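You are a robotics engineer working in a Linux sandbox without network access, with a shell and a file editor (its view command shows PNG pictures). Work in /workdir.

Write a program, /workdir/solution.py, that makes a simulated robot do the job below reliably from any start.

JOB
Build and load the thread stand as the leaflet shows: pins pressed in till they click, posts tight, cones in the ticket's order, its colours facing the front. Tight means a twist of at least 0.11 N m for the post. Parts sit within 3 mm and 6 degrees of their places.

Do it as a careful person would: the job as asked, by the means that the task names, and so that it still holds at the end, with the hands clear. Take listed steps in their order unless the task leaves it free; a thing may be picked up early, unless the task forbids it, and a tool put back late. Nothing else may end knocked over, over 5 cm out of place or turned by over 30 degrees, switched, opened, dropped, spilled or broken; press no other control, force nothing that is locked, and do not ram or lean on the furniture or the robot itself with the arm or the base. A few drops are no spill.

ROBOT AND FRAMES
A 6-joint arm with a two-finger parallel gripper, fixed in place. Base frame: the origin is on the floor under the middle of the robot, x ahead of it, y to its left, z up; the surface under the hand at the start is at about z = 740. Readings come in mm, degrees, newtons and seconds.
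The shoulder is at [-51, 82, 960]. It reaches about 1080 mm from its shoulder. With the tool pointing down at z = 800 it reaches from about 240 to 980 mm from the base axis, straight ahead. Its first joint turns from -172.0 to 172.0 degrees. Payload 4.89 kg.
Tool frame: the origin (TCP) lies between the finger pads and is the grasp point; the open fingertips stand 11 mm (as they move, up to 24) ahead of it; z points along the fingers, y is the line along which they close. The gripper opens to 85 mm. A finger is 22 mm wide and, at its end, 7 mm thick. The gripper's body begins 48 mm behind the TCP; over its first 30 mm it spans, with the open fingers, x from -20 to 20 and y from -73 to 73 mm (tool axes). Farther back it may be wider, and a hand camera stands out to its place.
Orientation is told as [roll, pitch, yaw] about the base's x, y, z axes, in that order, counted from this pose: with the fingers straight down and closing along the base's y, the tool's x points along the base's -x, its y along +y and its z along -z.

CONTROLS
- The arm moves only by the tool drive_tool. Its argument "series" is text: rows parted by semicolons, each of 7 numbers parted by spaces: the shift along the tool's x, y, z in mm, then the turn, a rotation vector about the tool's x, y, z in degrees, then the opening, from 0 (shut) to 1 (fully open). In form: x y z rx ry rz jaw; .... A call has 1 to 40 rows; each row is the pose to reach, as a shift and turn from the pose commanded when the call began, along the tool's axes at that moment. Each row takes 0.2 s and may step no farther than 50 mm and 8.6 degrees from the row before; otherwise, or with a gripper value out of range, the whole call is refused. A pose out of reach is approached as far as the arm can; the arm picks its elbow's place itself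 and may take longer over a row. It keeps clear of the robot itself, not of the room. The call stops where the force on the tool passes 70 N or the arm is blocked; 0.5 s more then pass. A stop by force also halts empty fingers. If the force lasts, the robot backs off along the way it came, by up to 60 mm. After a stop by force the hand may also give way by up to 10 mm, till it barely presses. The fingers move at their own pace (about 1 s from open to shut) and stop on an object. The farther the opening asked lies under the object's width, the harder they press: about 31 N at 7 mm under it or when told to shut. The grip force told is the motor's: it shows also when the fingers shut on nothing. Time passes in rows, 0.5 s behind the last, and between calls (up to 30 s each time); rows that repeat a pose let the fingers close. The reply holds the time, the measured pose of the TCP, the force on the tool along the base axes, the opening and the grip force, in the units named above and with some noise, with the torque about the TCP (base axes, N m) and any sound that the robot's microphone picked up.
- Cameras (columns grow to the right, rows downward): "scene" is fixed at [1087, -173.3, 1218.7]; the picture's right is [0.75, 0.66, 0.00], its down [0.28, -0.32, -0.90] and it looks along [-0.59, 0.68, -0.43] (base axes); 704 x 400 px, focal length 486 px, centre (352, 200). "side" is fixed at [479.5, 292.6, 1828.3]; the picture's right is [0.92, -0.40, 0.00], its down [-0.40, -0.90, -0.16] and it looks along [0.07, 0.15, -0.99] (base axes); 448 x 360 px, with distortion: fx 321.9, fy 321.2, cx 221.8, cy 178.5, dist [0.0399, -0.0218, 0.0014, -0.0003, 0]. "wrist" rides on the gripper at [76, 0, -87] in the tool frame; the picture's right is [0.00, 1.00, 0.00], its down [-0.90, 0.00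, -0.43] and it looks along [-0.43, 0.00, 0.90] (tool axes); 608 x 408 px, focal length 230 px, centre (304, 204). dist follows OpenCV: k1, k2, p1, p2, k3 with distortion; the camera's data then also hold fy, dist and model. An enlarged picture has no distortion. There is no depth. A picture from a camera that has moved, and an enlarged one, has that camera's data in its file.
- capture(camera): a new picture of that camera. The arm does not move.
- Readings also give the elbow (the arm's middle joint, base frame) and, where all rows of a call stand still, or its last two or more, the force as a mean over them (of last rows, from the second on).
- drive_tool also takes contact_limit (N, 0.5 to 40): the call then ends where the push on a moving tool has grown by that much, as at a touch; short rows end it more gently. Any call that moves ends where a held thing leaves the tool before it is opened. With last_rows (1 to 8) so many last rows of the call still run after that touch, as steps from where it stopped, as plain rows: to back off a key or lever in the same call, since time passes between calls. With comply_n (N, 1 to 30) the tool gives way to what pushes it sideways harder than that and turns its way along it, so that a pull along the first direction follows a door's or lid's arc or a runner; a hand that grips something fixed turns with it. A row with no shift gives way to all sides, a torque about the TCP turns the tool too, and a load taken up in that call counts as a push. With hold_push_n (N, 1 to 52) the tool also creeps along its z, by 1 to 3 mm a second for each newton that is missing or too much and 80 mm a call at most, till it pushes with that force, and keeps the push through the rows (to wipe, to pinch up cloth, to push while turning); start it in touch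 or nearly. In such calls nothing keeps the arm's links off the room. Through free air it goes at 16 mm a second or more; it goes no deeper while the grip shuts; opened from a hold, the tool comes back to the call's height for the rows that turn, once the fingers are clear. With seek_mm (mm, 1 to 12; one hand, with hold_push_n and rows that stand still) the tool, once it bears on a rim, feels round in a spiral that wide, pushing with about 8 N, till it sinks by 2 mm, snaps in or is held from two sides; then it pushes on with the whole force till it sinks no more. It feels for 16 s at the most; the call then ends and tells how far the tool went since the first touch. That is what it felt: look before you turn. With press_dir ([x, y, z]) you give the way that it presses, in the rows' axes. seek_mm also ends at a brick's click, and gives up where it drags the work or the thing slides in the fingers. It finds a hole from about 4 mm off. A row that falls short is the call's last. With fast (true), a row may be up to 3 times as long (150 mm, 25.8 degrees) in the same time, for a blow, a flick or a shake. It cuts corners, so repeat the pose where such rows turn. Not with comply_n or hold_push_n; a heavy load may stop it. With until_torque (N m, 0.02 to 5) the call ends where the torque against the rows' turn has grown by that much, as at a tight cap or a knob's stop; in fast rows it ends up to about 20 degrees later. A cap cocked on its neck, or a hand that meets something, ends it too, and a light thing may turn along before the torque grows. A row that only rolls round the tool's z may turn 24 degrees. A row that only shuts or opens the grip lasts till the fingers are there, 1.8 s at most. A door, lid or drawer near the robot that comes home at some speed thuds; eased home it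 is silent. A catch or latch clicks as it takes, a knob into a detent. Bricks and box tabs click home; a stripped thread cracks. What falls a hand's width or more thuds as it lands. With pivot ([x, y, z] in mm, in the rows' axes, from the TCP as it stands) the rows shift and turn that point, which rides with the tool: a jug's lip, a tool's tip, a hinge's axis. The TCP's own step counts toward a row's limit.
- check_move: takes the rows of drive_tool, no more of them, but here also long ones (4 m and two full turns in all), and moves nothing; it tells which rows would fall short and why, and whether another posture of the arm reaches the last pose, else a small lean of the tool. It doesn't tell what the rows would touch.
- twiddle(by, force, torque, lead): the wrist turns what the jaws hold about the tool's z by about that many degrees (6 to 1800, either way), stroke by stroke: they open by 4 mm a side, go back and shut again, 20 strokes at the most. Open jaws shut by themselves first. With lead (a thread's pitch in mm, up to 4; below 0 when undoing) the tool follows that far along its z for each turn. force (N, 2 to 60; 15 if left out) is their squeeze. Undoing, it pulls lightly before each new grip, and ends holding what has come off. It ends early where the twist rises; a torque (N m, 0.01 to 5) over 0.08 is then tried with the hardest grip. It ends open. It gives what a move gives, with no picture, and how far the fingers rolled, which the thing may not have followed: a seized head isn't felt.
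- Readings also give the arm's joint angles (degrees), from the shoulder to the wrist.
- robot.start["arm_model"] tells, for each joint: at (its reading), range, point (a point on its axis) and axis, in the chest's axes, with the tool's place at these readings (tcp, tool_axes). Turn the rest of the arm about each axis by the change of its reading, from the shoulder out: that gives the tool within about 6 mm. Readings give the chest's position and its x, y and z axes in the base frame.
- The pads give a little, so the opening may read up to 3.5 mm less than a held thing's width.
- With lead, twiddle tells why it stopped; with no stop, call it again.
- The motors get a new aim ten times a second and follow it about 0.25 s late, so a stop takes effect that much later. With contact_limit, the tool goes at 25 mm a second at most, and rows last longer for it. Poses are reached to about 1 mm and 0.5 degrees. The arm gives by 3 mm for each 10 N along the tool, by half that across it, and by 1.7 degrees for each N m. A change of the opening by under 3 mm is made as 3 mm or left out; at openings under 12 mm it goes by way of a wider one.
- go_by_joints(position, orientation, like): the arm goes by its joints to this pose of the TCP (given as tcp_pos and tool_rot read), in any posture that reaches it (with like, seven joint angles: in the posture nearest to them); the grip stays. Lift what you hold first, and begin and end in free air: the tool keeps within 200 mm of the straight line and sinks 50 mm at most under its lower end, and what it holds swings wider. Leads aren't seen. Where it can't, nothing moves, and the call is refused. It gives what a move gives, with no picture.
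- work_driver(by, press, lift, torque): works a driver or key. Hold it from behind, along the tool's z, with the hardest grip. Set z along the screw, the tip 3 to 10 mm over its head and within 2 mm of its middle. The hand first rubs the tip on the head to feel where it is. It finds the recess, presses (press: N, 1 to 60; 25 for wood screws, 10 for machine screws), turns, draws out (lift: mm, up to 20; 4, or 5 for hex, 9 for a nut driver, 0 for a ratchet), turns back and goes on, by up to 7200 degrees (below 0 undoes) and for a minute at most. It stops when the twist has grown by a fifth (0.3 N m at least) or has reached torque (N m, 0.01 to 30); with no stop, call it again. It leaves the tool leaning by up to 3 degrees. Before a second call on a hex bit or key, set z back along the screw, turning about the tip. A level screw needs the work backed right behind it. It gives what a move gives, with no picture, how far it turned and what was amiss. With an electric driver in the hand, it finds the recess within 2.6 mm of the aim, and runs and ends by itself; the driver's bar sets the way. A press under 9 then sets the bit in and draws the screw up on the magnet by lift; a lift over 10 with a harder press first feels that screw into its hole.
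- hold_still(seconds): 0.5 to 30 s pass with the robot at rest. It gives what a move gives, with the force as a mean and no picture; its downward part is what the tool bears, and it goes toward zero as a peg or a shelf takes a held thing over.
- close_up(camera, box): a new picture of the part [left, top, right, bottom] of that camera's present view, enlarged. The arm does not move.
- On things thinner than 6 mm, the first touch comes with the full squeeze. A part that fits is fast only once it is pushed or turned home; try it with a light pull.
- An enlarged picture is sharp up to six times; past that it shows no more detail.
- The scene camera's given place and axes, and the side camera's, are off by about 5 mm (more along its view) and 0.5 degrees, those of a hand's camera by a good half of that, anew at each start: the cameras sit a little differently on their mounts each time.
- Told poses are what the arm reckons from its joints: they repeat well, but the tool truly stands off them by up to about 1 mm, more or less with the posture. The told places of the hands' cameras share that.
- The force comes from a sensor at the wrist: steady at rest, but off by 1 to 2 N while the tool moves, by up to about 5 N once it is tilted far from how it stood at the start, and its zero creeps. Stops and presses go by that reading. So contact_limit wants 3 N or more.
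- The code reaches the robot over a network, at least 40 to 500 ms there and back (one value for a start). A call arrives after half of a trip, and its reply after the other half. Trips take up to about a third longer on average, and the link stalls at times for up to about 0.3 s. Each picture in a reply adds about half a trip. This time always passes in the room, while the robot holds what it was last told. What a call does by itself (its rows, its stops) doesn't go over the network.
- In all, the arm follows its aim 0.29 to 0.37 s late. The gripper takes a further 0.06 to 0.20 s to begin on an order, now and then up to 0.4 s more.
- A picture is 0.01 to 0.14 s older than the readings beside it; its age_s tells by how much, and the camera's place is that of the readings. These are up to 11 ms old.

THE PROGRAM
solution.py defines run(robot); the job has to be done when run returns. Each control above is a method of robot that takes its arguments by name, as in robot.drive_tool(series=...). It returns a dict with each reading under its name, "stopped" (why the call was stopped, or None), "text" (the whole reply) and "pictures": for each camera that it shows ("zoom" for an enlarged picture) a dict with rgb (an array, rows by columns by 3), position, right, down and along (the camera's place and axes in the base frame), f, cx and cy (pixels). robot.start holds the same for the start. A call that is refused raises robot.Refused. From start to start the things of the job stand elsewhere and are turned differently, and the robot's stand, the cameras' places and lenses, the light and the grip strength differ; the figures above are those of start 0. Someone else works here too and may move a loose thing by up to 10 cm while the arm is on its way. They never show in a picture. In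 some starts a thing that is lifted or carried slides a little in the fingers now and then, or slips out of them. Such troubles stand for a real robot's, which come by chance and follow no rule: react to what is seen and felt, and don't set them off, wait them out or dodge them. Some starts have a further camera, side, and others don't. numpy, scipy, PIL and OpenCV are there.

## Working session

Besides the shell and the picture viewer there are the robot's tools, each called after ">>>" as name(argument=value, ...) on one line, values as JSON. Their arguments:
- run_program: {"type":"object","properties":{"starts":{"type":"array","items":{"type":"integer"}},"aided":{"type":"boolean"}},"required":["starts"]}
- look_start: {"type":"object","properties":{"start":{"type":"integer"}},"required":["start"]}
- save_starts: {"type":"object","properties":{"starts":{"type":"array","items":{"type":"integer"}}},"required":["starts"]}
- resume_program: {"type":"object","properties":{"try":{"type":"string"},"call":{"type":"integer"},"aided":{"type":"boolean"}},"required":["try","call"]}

Start 0 reads:
clock: 0.0
tcp_pos: [260.2, 493.5, 1082.3]
tool_rot: [0.0, 0.0, 0.0]
force: [0.0, 0.0, 0.0]
torque: [0.0, 0.0, 0.0]
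grip_width: 85.1
grasp_force: 0.1
joint angles: [53.3, 3.8, 0.0, 95.0, 98.7, 90.0, 53.4]
elbow: [71.0, 27.1, 1384.0]
chest position: [-0.1, -0.2, 960.0]
chest axes: [[1.0, 0.0, 0.0], [0.0, 1.0, 0.0], [0.0, 0.0, 1.0]]
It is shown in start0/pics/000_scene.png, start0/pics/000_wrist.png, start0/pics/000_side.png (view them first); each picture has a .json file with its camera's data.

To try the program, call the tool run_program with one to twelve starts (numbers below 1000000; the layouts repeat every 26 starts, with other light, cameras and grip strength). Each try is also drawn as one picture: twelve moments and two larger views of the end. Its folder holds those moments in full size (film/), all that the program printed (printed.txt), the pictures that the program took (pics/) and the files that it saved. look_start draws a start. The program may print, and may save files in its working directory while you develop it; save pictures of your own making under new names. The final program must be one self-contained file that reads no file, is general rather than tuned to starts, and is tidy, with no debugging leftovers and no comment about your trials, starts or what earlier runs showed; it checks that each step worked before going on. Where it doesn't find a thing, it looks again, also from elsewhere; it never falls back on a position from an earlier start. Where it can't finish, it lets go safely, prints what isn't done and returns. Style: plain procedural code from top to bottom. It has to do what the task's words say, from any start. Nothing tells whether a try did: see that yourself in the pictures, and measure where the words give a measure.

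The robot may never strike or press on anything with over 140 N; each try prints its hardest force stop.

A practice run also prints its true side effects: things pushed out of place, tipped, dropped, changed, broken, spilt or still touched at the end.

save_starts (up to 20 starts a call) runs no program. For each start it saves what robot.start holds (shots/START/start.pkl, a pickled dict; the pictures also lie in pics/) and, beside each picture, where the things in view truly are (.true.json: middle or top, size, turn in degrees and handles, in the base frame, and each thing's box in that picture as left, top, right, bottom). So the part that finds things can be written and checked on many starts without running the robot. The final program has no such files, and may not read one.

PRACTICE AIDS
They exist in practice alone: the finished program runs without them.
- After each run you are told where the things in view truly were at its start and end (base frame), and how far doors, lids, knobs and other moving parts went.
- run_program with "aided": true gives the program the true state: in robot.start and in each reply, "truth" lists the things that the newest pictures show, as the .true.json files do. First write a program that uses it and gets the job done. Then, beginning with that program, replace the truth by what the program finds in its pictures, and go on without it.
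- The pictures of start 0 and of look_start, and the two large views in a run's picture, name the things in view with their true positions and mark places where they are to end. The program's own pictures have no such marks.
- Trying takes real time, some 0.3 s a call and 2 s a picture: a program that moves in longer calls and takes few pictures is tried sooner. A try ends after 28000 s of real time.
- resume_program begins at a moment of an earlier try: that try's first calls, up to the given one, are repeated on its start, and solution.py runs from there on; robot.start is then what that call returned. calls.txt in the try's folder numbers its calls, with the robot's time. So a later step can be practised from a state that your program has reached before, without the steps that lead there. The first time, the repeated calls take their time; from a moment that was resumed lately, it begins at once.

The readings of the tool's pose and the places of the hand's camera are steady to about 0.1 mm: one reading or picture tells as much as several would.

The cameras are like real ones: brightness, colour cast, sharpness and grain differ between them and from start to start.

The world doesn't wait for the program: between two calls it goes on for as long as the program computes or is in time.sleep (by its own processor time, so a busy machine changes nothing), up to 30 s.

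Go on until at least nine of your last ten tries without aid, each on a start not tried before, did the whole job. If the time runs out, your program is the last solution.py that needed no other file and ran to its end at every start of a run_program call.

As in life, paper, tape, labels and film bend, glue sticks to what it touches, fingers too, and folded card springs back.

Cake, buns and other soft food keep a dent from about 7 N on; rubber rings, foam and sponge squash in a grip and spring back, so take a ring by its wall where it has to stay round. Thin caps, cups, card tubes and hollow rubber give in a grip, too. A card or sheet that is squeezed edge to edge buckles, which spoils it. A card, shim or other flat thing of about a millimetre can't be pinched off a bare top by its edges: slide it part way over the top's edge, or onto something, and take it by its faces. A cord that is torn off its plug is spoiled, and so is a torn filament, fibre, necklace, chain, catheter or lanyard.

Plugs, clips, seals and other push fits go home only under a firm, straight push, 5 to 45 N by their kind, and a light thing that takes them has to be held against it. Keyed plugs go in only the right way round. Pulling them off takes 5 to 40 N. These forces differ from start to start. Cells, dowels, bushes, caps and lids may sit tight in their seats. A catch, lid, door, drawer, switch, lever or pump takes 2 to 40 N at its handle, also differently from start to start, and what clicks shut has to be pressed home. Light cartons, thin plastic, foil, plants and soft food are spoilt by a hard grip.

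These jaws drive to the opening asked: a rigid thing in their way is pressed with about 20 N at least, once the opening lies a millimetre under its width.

```bash
cd /workdir && ls -laR . | head -50 && cat start0/pics/*.json
```

```text
.:
total 16
drwxr-xr-x  4 agent agent 4096 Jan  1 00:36 .
drwxr-xr-x 22 root  root  4096 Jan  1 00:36 ..
drwxr-xr-x  2 agent agent 4096 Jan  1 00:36 pics
drwxr-xr-x  3 agent agent 4096 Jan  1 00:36 start0

./pics:
total 8
drwxr-xr-x 2 agent agent 4096 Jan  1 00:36 .
drwxr-xr-x 4 agent agent 4096 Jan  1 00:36 ..

./start0:
total 12
drwxr-xr-x 3 agent agent 4096 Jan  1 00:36 .
drwxr-xr-x 4 agent agent 4096 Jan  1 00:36 ..
drwxr-xr-x 2 agent agent 4096 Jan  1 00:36 pics

./start0/pics:
total 1092
drwxr-xr-x 2 agent agent   4096 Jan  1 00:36 .
drwxr-xr-x 3 agent agent   4096 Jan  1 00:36 ..
-rw-r--r-- 1 agent agent    195 Jan  1  1970 000_scene.json
-rw-r--r-- 1 agent agent 481814 Jan  1  1970 000_scene.png
-rw-r--r-- 1 agent agent    274 Jan  1  1970 000_side.json
-rw-r--r-- 1 agent agent 253176 Jan  1  1970 000_side.png
-rw-r--r-- 1 agent agent    194 Jan  1  1970 000_wrist.json
-rw-r--r-- 1 agent agent 357571 Jan  1  1970 000_wrist.png
{"position": [1087.0, -173.3, 1218.7], "right": [0.7524, 0.6587, 0.0], "down": [0.283, -0.3232, -0.903], "along": [-0.5949, 0.6794, -0.4295], "f": 486.1, "cx": 352.0, "cy": 200.0, "age_s": 0.015}{"position": [479.5, 292.6, 1828.3], "right": [0.9152, -0.4031, 0.0], "down": [-0.3978, -0.9032, -0.1614], "along": [0.065, 0.1477, -0.9869], "f": 321.9, "cx": 221.8, "cy": 178.5, "fy": 321.2, "dist": [0.0399, -0.0218, 0.0014, -0.0003, 0], "model": "radial", "age_s": 0.043}{"position": [183.5, 493.7, 1169.4], "right": [0.0004, 1.0, -0.0004], "down": [0.9028, -0.0002, 0.4301], "along": [0.4301, -0.0005, -0.9028], "f":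 230.0, "cx": 304.0, "cy": 204.0, "age_s": 0.03}
```

View /workdir/start0/pics/000_scene.png

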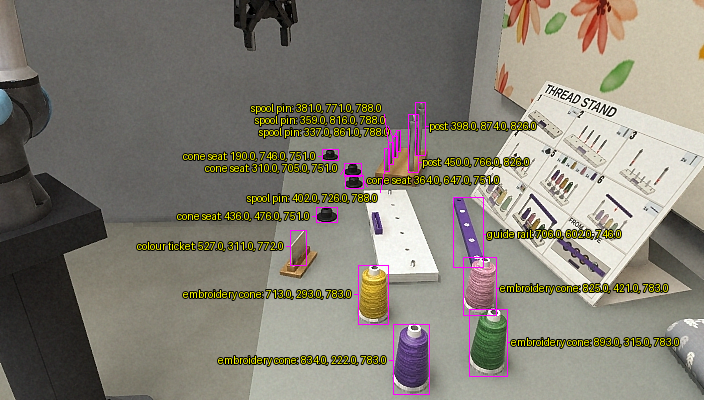

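View /workdir/start0/pics/000_wrist.png

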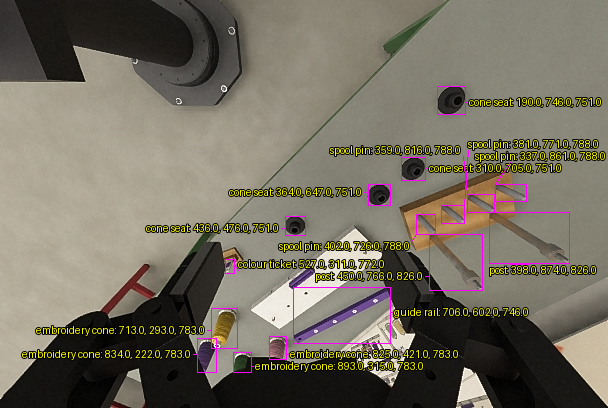

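View /workdir/start0/pics/000_side.png

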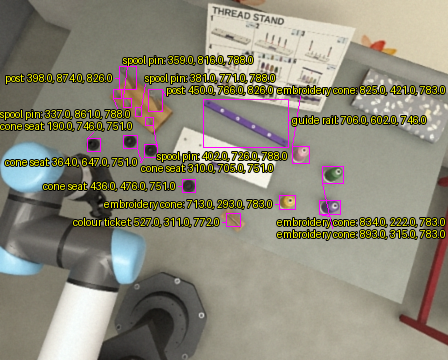

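>>> save_starts(starts=[0,1,2,3,4,5,6,7,8,9,10,11,12])

```text
shots/0: start.pkl, pics/000_scene.true.json, pics/000_wrist.true.json, pics/000_side.true.json
shots/1: start.pkl, pics/000_scene.true.json, pics/000_wrist.true.json, pics/000_side.true.json
shots/2: start.pkl, pics/000_scene.true.json, pics/000_wrist.true.json, pics/000_side.true.json
shots/3: start.pkl, pics/000_scene.true.json, pics/000_wrist.true.json, pics/000_side.true.json
shots/4: start.pkl, pics/000_scene.true.json, pics/000_wrist.true.json, pics/000_side.true.json
shots/5: start.pkl, pics/000_scene.true.json, pics/000_wrist.true.json, pics/000_side.true.json
shots/6: start.pkl, pics/000_scene.true.json, pics/000_wrist.true.json, pics/000_side.true.json
shots/7: start.pkl, pics/000_scene.true.json, pics/000_wrist.true.json, pics/000_side.true.json
shots/8: start.pkl, pics/000_scene.true.json, pics/000_wrist.true.json, pics/000_side.true.json
shots/9: start.pkl, pics/000_scene.true.json, pics/000_wrist.true.json, pics/000_side.true.json
shots/10: start.pkl, pics/000_scene.true.json, pics/000_wrist.true.json, pics/000_side.true.json
shots/11: start.pkl, pics/000_scene.true.json, pics/000_wrist.true.json, pics/000_side.true.json
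shots/12: start.pkl, pics/000_scene.true.json, pics/000_wrist.true.json, pics/000_side.true.json
```

```bash
cd /workdir && cat > solution.py <<'EOF'
def run(robot):
    print(robot.start["text"])
    print({k:v for k,v in robot.start.items() if k not in ("pictures","text")})
    r = robot.close_up(camera="scene", box=[470,70,704,320])
    print(r["text"])
    r = robot.close_up(camera="scene", box=[520,80,640,170])
    r = robot.close_up(camera="scene", box=[570,110,704,210])
    r = robot.close_up(camera="scene", box=[470,140,600,250])
    r = robot.close_up(camera="scene", box=[540,180,680,310])
    r = robot.close_up(camera="scene", box=[340,170,500,290])
    r = robot.close_up(camera="scene", box=[310,90,440,200])
    r = robot.close_up(camera="scene", box=[340,250,520,400])
    r = robot.close_up(camera="scene", box=[260,200,360,290])
EOF
python3 -c "import cv2, scipy, numpy, sys; print(cv2.__version__, scipy.__version__, numpy.__version__, sys.version)"; nproc; free -g
```

```text
4.12.0 1.16.1 2.3.5 3.13.15 (main, Aug  5 2026, 12:25:43) [GCC 15.3.0]
2
               total        used        free      shared  buff/cache   available
Mem:               3           0           3           0           0           3
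Swap:              0           0           0
```

>>> run_program(starts=[0], aided=true)

```text
start 0: the program ran to its end; ended at 3 s after 9 calls; force stops 0; side effects: none; picture: runs/002_start0/film.png
truly, at the start (base frame, mm): cone seat middle [364.0, 647.0, 751.0], turned -101.0 degrees; embroidery cone middle [834.0, 222.0, 783.0], turned 48.0 degrees; cone seat middle [190.0, 746.0, 751.0], turned -74.0 degrees; embroidery cone middle [825.0, 421.0, 783.0], turned -34.0 degrees; cone seat middle [436.0, 476.0, 751.0], turned 117.0 degrees; embroidery cone middle [713.0, 293.0, 783.0], turned -99.0 degrees; cone seat middle [310.0, 705.0, 751.0], turned 165.0 degrees; embroidery cone middle [893.0, 315.0, 783.0], turned -93.0 degrees; guide rail middle [706.0, 602.0, 746.0], turned -52.0 degrees; colour ticket middle [527.0, 311.0, 772.0], turned -66.0 degrees; spool pin middle [337.0, 861.0, 788.0], turned -64.0 degrees; spool pin middle [359.0, 816.0, 788.0], turned -64.0 degrees; spool pin middle [381.0, 771.0, 788.0], turned -64.0 degrees; spool pin middle [402.0, 726.0, 788.0], turned -64.0 degrees; post middle [398.0, 874.0, 826.0], turned -64.0 degrees; post middle [450.0, 766.0, 826.0], turned -64.0 degrees
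truly, at the end (base frame, mm): cone seat middle [364.0, 647.0, 751.0], turned -101.0 degrees; embroidery cone middle [834.0, 222.0, 783.0], turned 48.0 degrees; cone seat middle [190.0, 746.0, 751.0], turned -74.0 degrees; embroidery cone middle [825.0, 421.0, 783.0], turned -34.0 degrees; cone seat middle [436.0, 476.0, 751.0], turned 117.0 degrees; embroidery cone middle [713.0, 293.0, 783.0], turned -99.0 degrees; cone seat middle [310.0, 705.0, 751.0], turned 165.0 degrees; embroidery cone middle [893.0, 315.0, 783.0], turned -93.0 degrees; guide rail middle [706.0, 602.0, 746.0], turned -52.0 degrees; colour ticket middle [527.0, 311.0, 772.0], turned -66.0 degrees; spool pin middle [337.0, 861.0, 788.0], turned -64.0 degrees; spool pin middle [359.0, 816.0, 788.0], turned -64.0 degrees; spool pin middle [381.0, 771.0, 788.0], turned -64.0 degrees; spool pin middle [402.0, 726.0, 788.0], turned -64.0 degrees; post middle [398.0, 874.0, 826.0], turned -64.0 degrees; post middle [450.0, 766.0, 826.0], turned -64.0 degrees
: [47.0, 47.0, 85.0], 'yaw': -34.0, 'tilt': 0, 'foot_top_z': [740.0, 825.0]}, {'name': 'cone seat', 'centre': [436.0, 476.0, 751.0], 'size': [44.0, 44.0, 22.0], 'yaw': 117.0, 'tilt': 0, 'foot_top_z': [740.0, 762.0]}, {'name': 'embroidery cone', 'centre': [713.0, 293.0, 783.0], 'size': [47.0, 47.0, 85.0], 'yaw': -99.0, 'tilt': 0, 'foot_top_z': [740.0, 825.0]}, {'name': 'cone seat', 'centre': [310.0, 705.0, 751.0], 'size': [44.0, 44.0, 22.0], 'yaw': 165.0, 'tilt': 0, 'foot_top_z': [740.0, 762.0]}, {'name': 'embroidery cone', 'centre': [893.0, 315.0, 783.0], 'size': [47.0, 47.0, 85.0], 'yaw': -93.0, 'tilt': 0, 'foot_top_z': [740.0, 825.0]}, {'name': 'guide rail', 'centre': [706.0, 602.0, 746.0], 'size': [326.0, 22.0, 12.0], 'yaw': -52.0, 'tilt': 0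, 'foot_top_z': [740.0, 752.0]}, {'name': 'colour ticket', 'centre': [527.0, 311.0, 772.0], 'size': [60.0, 2.0, 48.0], 'yaw': -66.0, 'tilt': 0, 'foot_top_z': [748.0, 796.0]}, {'name': 'spool pin', 'centre': [337.0, 861.0, 788.0], 'size': [12.0, 12.0, 69.0], 'yaw': -64.0, 'tilt': 0, 'foot_top_z': [754.0, 823.0]}, {'name': 'spool pin', 'centre': [359.0, 816.0, 788.0], 'size': [12.0, 12.0, 69.0], 'yaw': -64.0, 'tilt': 0, 'foot_top_z': [754.0, 823.0]}, {'name': 'spool pin', 'centre': [381.0, 771.0, 788.0], 'size': [12.0, 12.0, 69.0], 'yaw': -64.0, 'tilt': 0, 'foot_top_z': [754.0, 823.0]}, {'name': 'spool pin', 'centre': [402.0, 726.0, 788.0], 'size': [12.0, 12.0, 69.0], 'yaw': -64.0, 'tilt': 0, 'foot_top_z': [754.0, 823.0]}, {'name': 'post', 'centre': [398.0, 874.0, 826.0], 'size': [22.0, 22.0, 165.0], 'yaw': -64.0, 'tilt': 0, 'foot_top_z': [744.0, 909.0]}, {'name': 'post', 'centre': [450.0, 766.0, 826.0], 'size': [22.0, 22.0, 165.0], 'yaw': -64.0, 'tilt': 0, 'foot_top_z': [744.0, 909.0]}], 'arm_model': {'at': [53.33, 3.79, 0.0, 94.96, 98.71, 90.03, 53.36], 'range': [[-170.0, 170.0], [-95.0, 112.0], [0.0, 0.0], [2.0, 164.0], [-66.0, 273.0], [-170.0, 170.0], [-175.0, 175.0]], 'point': [[60.0, 0.0, 0.0], [-50.7, 82.4, 0.0], [-50.7, 82.4, 0.0], [71.2, 26.7, 424.1], [302.6, 337.5, 364.4], [200.7, 413.3, 364.4], [260.4, 493.4, 264.3]], 'axis': [[0.0, 0.0, 1.0], [-0.8021, 0.5972, 0.0], [0.0, 0.0, 0.0], [-0.8021, 0.5972, 0.0], [0.8021, -0.5972, 0.0], [-0.5972, -0.8021, 0.0007], [-0.0001, -0.0008, -1.0]], 'slides': [False, False, False, False, False, False, False], 'tcp': [260.4, 493.3, 122.3], 'tool_axes': [[-1.0, 0.0005, 0.0001], [0.0005, 1.0, -0.0008], [-0.0001, -0.0008, -1.0]]}}
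1.60 times; it has an f, cx and cy of its own
```

```bash
cd /workdir; ls runs runs/*; ls runs/002_start0/pics; head -c 3000 runs/002_start0/printed.txt; cat shots/0/pics/000_scene.true.json | head -c 1500
```

```text
runs:
002_start0

runs/002_start0:
calls.txt
film
film.png
pics
printed.txt
solution.py
000_scene.json
000_scene.png
000_side.json
000_side.png
000_wrist.json
000_wrist.png
001_zoom.json
001_zoom.png
002_zoom.json
002_zoom.png
003_zoom.json
003_zoom.png
004_zoom.json
004_zoom.png
005_zoom.json
005_zoom.png
006_zoom.json
006_zoom.png
007_zoom.json
007_zoom.png
008_zoom.json
008_zoom.png
009_zoom.json
009_zoom.png
clock: 0.0
tcp_pos: [260.2, 493.5, 1082.3]
tool_rot: [0.0, 0.0, 0.0]
force: [0.0, 0.0, 0.0]
torque: [0.0, 0.0, 0.0]
grip_width: 85.1
grasp_force: 0.1
joint angles: [53.3, 3.8, 0.0, 95.0, 98.7, 90.0, 53.4]
elbow: [71.0, 27.1, 1384.0]
chest position: [-0.1, -0.2, 960.0]
chest axes: [[1.0, 0.0, 0.0], [0.0, 1.0, 0.0], [0.0, 0.0, 1.0]]
{'stopped': None, 'clock': 0.0, 'tcp_pos': [260.2, 493.5, 1082.3], 'tool_rot': [0.0, 0.0, 0.0], 'force': [0.0, 0.0, 0.0], 'torque': [0.0, 0.0, 0.0], 'grip_width': 85.1, 'grasp_force': 0.1, 'joint angles': [53.3, 3.8, 0.0, 95.0, 98.7, 90.0, 53.4], 'elbow': [71.0, 27.1, 1384.0], 'chest position': [-0.1, -0.2, 960.0], 'chest axes': [[1.0, 0.0, 0.0], [0.0, 1.0, 0.0], [0.0, 0.0, 1.0]], 'truth': [{'name': 'cone seat', 'centre': [364.0, 647.0, 751.0], 'size': [44.0, 44.0, 22.0], 'yaw': -101.0, 'tilt': 0, 'foot_top_z': [740.0, 762.0]}, {'name': 'embroidery cone', 'centre': [834.0, 222.0, 783.0], 'size': [47.0, 47.0, 85.0], 'yaw': 48.0, 'tilt': 0, 'foot_top_z': [740.0, 825.0]}, {'name': 'cone seat', 'centre': [190.0, 746.0, 751.0], 'size': [44.0, 44.0, 22.0], 'yaw': -74.0, 'tilt': 0, 'foot_top_z': [740.0, 762.0]}, {'name': 'embroidery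 cone', 'centre': [825.0, 421.0, 783.0], 'size': [47.0, 47.0, 85.0], 'yaw': -34.0, 'tilt': 0, 'foot_top_z': [740.0, 825.0]}, {'name': 'cone seat', 'centre': [436.0, 476.0, 751.0], 'size': [44.0, 44.0, 22.0], 'yaw': 117.0, 'tilt': 0, 'foot_top_z': [740.0, 762.0]}, {'name': 'embroidery cone', 'centre': [713.0, 293.0, 783.0], 'size': [47.0, 47.0, 85.0], 'yaw': -99.0, 'tilt': 0, 'foot_top_z': [740.0, 825.0]}, {'name': 'cone seat', 'centre': [310.0, 705.0, 751.0], 'size': [44.0, 44.0, 22.0], 'yaw': 165.0, 'tilt': 0, 'foot_top_z': [740.0, 762.0]}, {'name': 'embroidery cone', 'centre': [893.0, 315.0, 783.0], 'size': [47.0, 47.0, 85.0], 'yaw': -93.0, 'tilt': 0, 'foot_top_z': [740.0, 825.0]}, {'name': 'guide rail', 'centre': [706.0, 602.0, 746.0], 'size': [326.0, 22.0, 12.0], 'yaw': -52.0, 'tilt': 0, 'foot_top_z': [740.0, 752.0]}, {'name': 'colour ticket', 'centre': [527.0, 311.0, 772.0], 'size': [60.0, 2.0, 48.0], 'yaw': -66.0, 'tilt': 0, 'foot_top_z': [748.0, 796.0]}, {'name': 'spool pin', 'centre': [337.0, 861.0, 788.0], 'size': [12.0, 12.0, 69.0], 'yaw': -64.0, 'tilt': 0, 'foot_top_z': [754.0, 823.0]}, {'name': 'spool pin', 'centre': [359.0, 816.0, 788.0], 'size': [12.0, 12.0, 69.0], 'yaw': -64.0, 'tilt': 0, 'foot_top_z': [754.0, 823.0]}, {'name': 'spool pin', 'centre': [381.0, 771.0, 788.0], 'size': [12.0, 12.0, 69.0], 'yaw': -64.0, 'tilt': 0, 'foot_top_z': [754.0, 823.0]}, {'name': 'spool pin', 'centre': [402.0, 726.0, 788.0], 'size': [12.0, 12.0, 69.0], 'yaw': -64.0, 'tilt': 0, 'foot_top_z': [754.0, 823.0]}, {'name': 'post', 'centre': [398.0, 874.0, 826.0], 'size': [22.0, 22.0, 165.0], 'yaw': -64.0, 'tilt': 0, 'foot_top_z': [744.0, 909.0]}, {'name': 'post', 'centre': [450.0, 766.0, 826.0], 'size': [22.0, 22.0, 165.0], 'yaw': -64.0, 'tilt': 0, 'foot_top_z': [744.0, 909.0]}],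 'arm_model': {'at': [53.33,{"time_s": 0.0, "things": [{"name": "cone seat", "centre": [364.0, 647.0, 751.0], "size": [44.0, 44.0, 22.0], "yaw": -101.0, "tilt": 0, "foot_top_z": [740.0, 762.0], "box": [345, 175, 363, 188]}, {"name": "embroidery cone", "centre": [834.0, 222.0, 783.0], "size": [47.0, 47.0, 85.0], "yaw": 48.0, "tilt": 0, "foot_top_z": [740.0, 825.0], "box": [393, 324, 429, 394]}, {"name": "cone seat", "centre": [190.0, 746.0, 751.0], "size": [44.0, 44.0, 22.0], "yaw": -74.0, "tilt": 0, "foot_top_z": [740.0, 762.0], "box": [322, 149, 338, 160]}, {"name": "embroidery cone", "centre": [825.0, 421.0, 783.0], "size": [47.0, 47.0, 85.0], "yaw": -34.0, "tilt": 0, "foot_top_z": [740.0, 825.0], "box": [463, 257, 496, 315]}, {"name": "cone seat", "centre": [436.0, 476.0, 751.0], "size": [44.0, 44.0, 22.0], "yaw": 117.0, "tilt": 0, "foot_top_z": [740.0, 762.0], "box": [316, 207, 337, 222]}, {"name": "embroidery cone", "centre": [713.0, 293.0, 783.0], "size": [47.0, 47.0, 85.0], "yaw": -99.0, "tilt": 0, "foot_top_z": [740.0, 825.0], "box": [358, 265, 388, 324]}, {"name": "cone seat", "centre": [310.0, 705.0, 751.0], "size": [44.0, 44.0, 22.0], "yaw": 165.0, "tilt": 0, "foot_top_z": [740.0, 762.0], "box": [344, 163, 361, 176]}, {"name": "embroidery cone", "centre": [893.0, 315.0, 783.0], "size": [47.0, 47.0, 85.0], "yaw": -93.0, "tilt": 0, "foot_top_z": [740.0, 825.0], "box": [469, 309, 507, 376]}, {"name": "guide rail", "centre": [706.0, 602.0, 746.0], "size": [326.0, 22.0, 12.0], "yaw": -52.0, "tilt"
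```

View /workdir/runs/002_start0/pics/001_zoom.png

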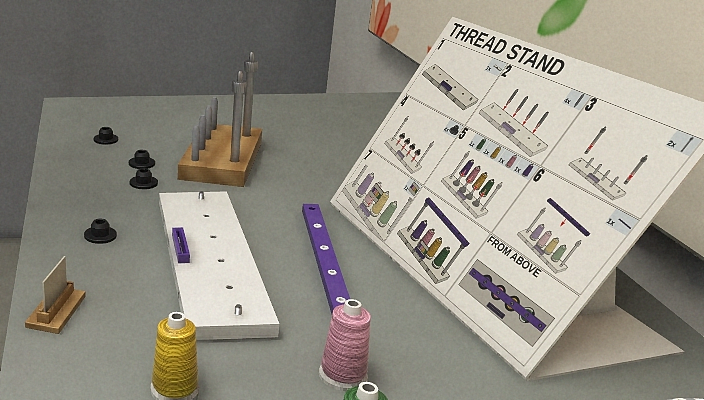

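View /workdir/runs/002_start0/pics/002_zoom.png

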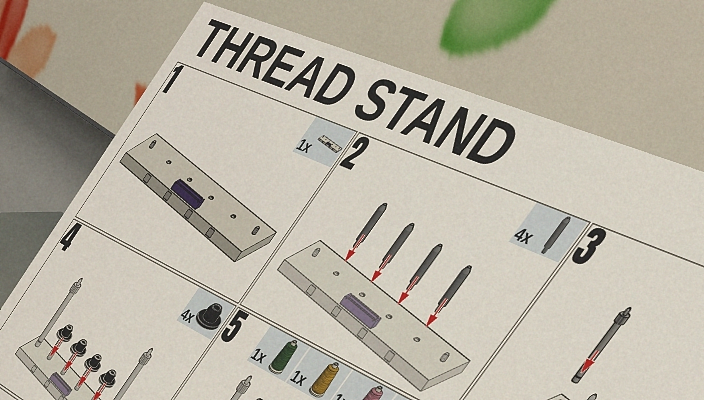

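View /workdir/runs/002_start0/pics/003_zoom.png

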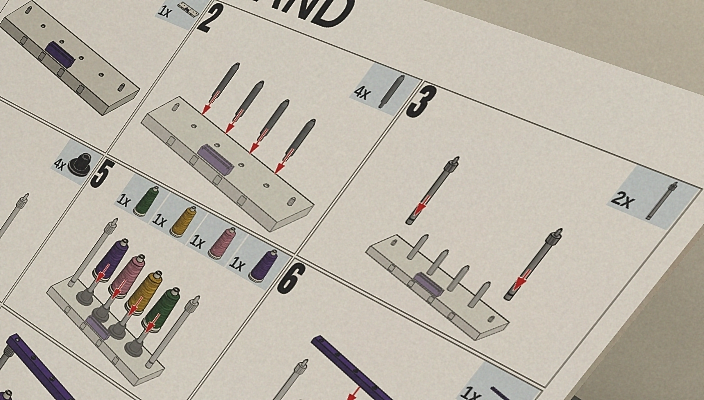

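View /workdir/runs/002_start0/pics/004_zoom.png

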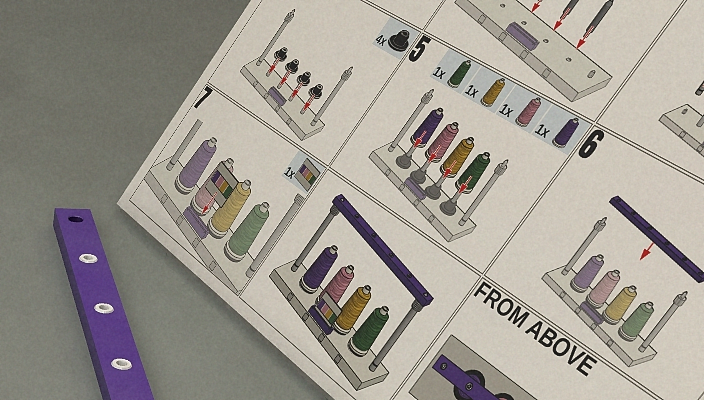

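View /workdir/runs/002_start0/pics/005_zoom.png

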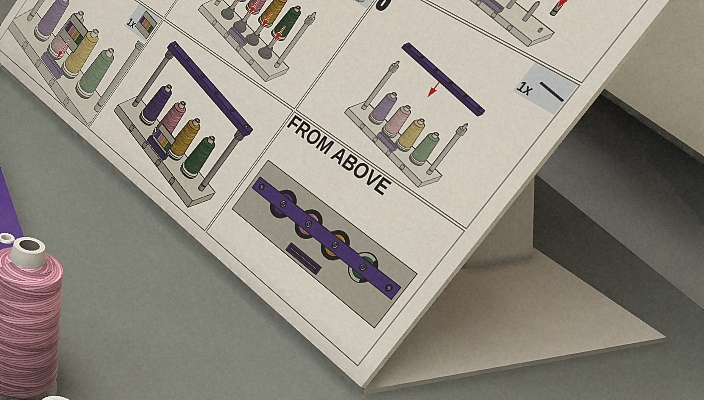

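View /workdir/runs/002_start0/pics/006_zoom.png

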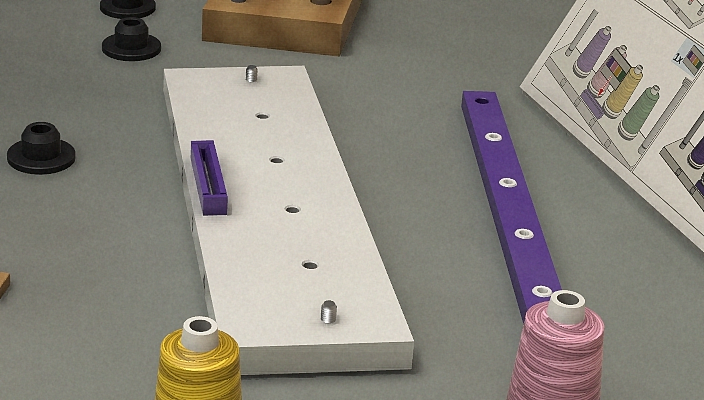

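View /workdir/runs/002_start0/pics/007_zoom.png

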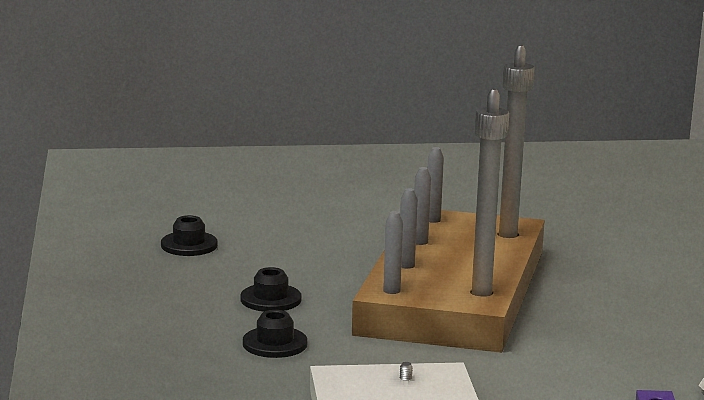

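View /workdir/runs/002_start0/pics/008_zoom.png

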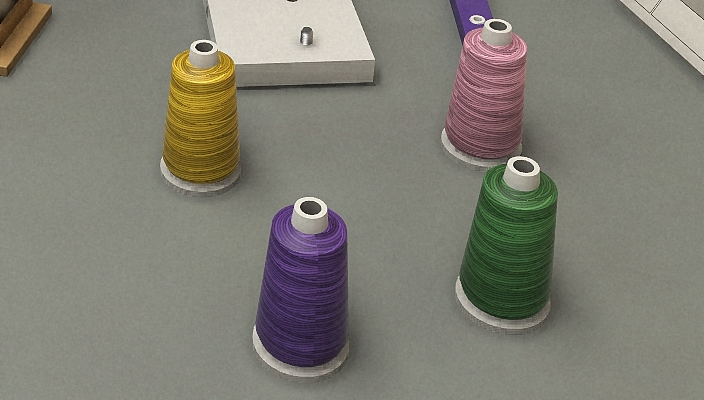

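View /workdir/runs/002_start0/pics/009_zoom.png

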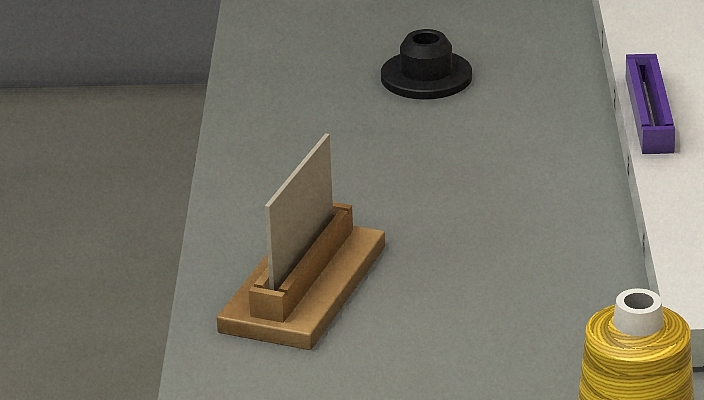

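>>> save_starts(starts=[13,14,15])

```text
shots/13: start.pkl, pics/000_scene.true.json, pics/000_wrist.true.json, pics/000_side.true.json
shots/14: start.pkl, pics/000_scene.true.json, pics/000_wrist.true.json, pics/000_side.true.json
shots/15: start.pkl, pics/000_scene.true.json, pics/000_wrist.true.json, pics/000_side.true.json
```

```bash
cd /workdir && ls shots/0/pics && cat > mont.py <<'EOF'
import pickle, numpy as np, cv2, sys
ims=[]
for s in range(16):
    d=pickle.load(open(f'shots/{s}/start.pkl','rb'))
    p=d['pictures']
    print(s, d['tcp_pos'], d['tool_rot'], d['joint angles'], d['chest position'], list(p.keys()), p['scene']['position'], np.round(p['scene']['along'],2), p['scene']['f'], p['wrist']['f'], p['wrist']['rgb'].shape, p['scene']['rgb'].shape, {k:v for k,v in p['wrist'].items() if k in('dist','fy','model','cx','cy')})
    ims.append(p['scene']['rgb'])
for k in range(2):
    rows=[np.hstack(ims[8*k+2*i:8*k+2*i+2]) for i in range(4)]
    cv2.imwrite(f'pics/m_scene{k}.png', np.vstack(rows)[:,:,::-1])
EOF
python3 mont.py
```

```text
000_scene.json
000_scene.png
000_scene.true.json
000_side.json
000_side.png
000_side.true.json
000_wrist.json
000_wrist.png
000_wrist.true.json
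0 [260.2, 493.5, 1082.3] [0.0, 0.0, 0.0] [53.3, 3.8, 0.0, 95.0, 98.7, 90.0, 53.4] [-0.1, -0.2, 960.0] ['scene', 'wrist', 'side'] [1087.  -173.3 1218.7] [-0.59  0.68 -0.43] 486.1 230.0 (408, 608, 3) (400, 704, 3) {'cx': 304.0, 'cy': 204.0}
1 [380.3, 330.1, 1067.4] [0.0, 0.0, 0.0] [28.9, -6.1, 0.0, 106.8, 100.7, 90.0, 28.9] [0.0, 0.0, 960.1] ['scene', 'wrist', 'side'] [-395.1  317.4 1273. ] [ 0.88  0.03 -0.47] 500.4 230.0 (408, 608, 3) (400, 704, 3) {'cx': 304.0, 'cy': 204.0}
2 [-7.9, 533.5, 1087.8] [0.0, 0.0, 0.1] [82.8, 4.4, 0.0, 93.5, 97.9, 90.0, 82.7] [0.1, -0.0, 959.9] ['scene', 'wrist', 'side'] [ 861.7 -409.3 1178.3] [-0.37  0.87 -0.34] 549.5 230.0 (408, 608, 3) (400, 704, 3) {'cx': 304.0, 'cy': 204.0}
3 [185.7, 427.5, 1082.3] [0.0, 0.0, 0.0] [56.1, -8.6, 0.0, 106.8, 98.2, 90.0, 56.1] [0.1, 0.1, 959.9] ['scene', 'wrist', 'side'] [ 765.8 -424.6 1203.3] [-0.23  0.89 -0.4 ] 527.7 230.0 (408, 608, 3) (400, 704, 3) {'cx': 304.0, 'cy': 204.0}
4 [182.9, 558.1, 1027.7] [0.0, 0.1, 0.0] [64.0, 10.7, 0.0, 95.3, 105.9, 89.9, 64.0] [0.1, 0.1, 960.0] ['scene', 'wrist', 'side'] [ 512.6 -439.3 1237. ] [ 0.04  0.92 -0.4 ] 549.5 230.0 (408, 608, 3) (400, 704, 3) {'cx': 304.0, 'cy': 204.0}
5 [69.2, 623.4, 1040.3] [0.0, 0.0, 0.0] [76.7, 17.2, 0.0, 85.1, 102.3, 90.0, 76.7] [-0.1, 0.0, 960.0] ['scene', 'wrist', 'side'] [1038.8 -345.7 1176.1] [-0.56  0.75 -0.36] 549.5 230.0 (408, 608, 3) (400, 704, 3) {'cx': 304.0, 'cy': 204.0}
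6 [630.3, 24.9, 1099.7] [0.0, 0.0, 0.0] [-11.1, 8.8, 0.0, 86.9, 95.6, 90.0, -11.1] [0.0, 0.0, 960.0] ['scene', 'wrist', 'side'] [ 928.4 -473.1 1169.7] [-0.35  0.86 -0.37] 515.9 230.0 (408, 608, 3) (400, 704, 3) {'cx': 304.0, 'cy': 204.0}
7 [497.5, 253.8, 1047.2] [0.0, 0.0, 0.0] [14.8, 1.0, 0.0, 103.1, 104.2, 90.0, 14.7] [0.1, -0.0, 959.9] ['scene', 'wrist', 'side'] [ 868.5 -672.5 1189.1] [-0.33  0.88 -0.34] 549.5 230.0 (408, 608, 3) (400, 704, 3) {'cx': 304.0, 'cy': 204.0}
8 [466.0, 410.6, 1048.3] [0.0, 0.0, 0.0] [31.9, 10.8, 0.0, 92.1, 102.9, 90.0, 31.9] [-0.1, 0.0, 959.9] ['scene', 'wrist', 'side'] [-311.5  309.2 1122. ] [ 0.95  0.16 -0.28] 549.5 230.0 (408, 608, 3) (400, 704, 3) {'cx': 304.0, 'cy': 204.0}
9 [558.0, 81.2, 1031.0] [0.0, 0.0, 0.0] [-6.1, 1.5, 0.0, 105.1, 106.6, 90.0, -6.1] [0.1, 0.1, 960.1] ['scene', 'wrist', 'side'] [1078.8 -684.8 1350.8] [-0.41  0.82 -0.39] 549.5 230.0 (408, 608, 3) (400, 704, 3) {'cx': 304.0, 'cy': 204.0}
10 [473.6, -91.2, 1030.1] [-0.1, 0.0, 0.2] [-30.8, -10.2, 0.0, 115.9, 105.7, 90.1, -31.0] [0.1, -0.2, 960.0] ['scene', 'wrist', 'side'] [-383.7  439.4 1250.8] [ 0.9  -0.06 -0.43] 535.9 230.0 (408, 608, 3) (400, 704, 3) {'cx': 304.0, 'cy': 204.0}
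11 [-33.0, 554.5, 1094.8] [0.0, 0.0, 0.0] [85.7, 7.6, 0.0, 88.9, 96.5, 90.0, 85.7] [0.1, 0.2, 960.0] ['scene', 'wrist', 'side'] [-495.5  485.8 1168.7] [ 0.95 -0.01 -0.32] 549.5 230.0 (408, 608, 3) (400, 704, 3) {'cx': 304.0, 'cy': 204.0}
12 [245.4, 510.0, 1098.0] [0.0, 0.0, 0.0] [55.7, 4.9, 0.0, 91.5, 96.4, 90.0, 55.8] [-0.0, 0.1, 959.9] ['scene', 'wrist', 'side'] [ 926.6 -338.3 1131.1] [-0.47  0.83 -0.3 ] 549.5 230.0 (408, 608, 3) (400, 704, 3) {'cx': 304.0, 'cy': 204.0}
13 [16.9, 582.7, 1026.0] [0.0, 0.0, 0.0] [81.0, 12.5, 0.0, 93.4, 105.8, 90.0, 81.0] [-0.0, 0.0, 960.0] ['scene', 'wrist', 'side'] [ 748.7 -439.2 1110.3] [-0.22  0.94 -0.26] 549.5 230.0 (408, 608, 3) (400, 704, 3) {'cx': 304.0, 'cy': 204.0}
14 [432.5, 298.7, 1008.7] [-0.1, 0.0, 0.1] [22.5, -1.3, 0.0, 111.3, 110.0, 90.1, 22.4] [0.1, -0.1, 960.0] ['scene', 'wrist', 'side'] [ 824.2 -462.7 1206.2] [-0.24  0.88 -0.42] 490.4 230.0 (408, 608, 3) (400, 704, 3) {'cx': 304.0, 'cy': 204.0}
15 [352.5, 399.0, 1070.8] [0.0, 0.0, 0.0] [38.0, -1.2, 0.0, 101.9, 100.7, 90.0, 38.0] [0.0, -0.1, 960.0] ['scene', 'wrist', 'side'] [ 533.  -515.  1133.8] [ 0.06  0.96 -0.27] 549.5 230.0 (408, 608, 3) (400, 704, 3) {'cx': 304.0, 'cy': 204.0}
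```

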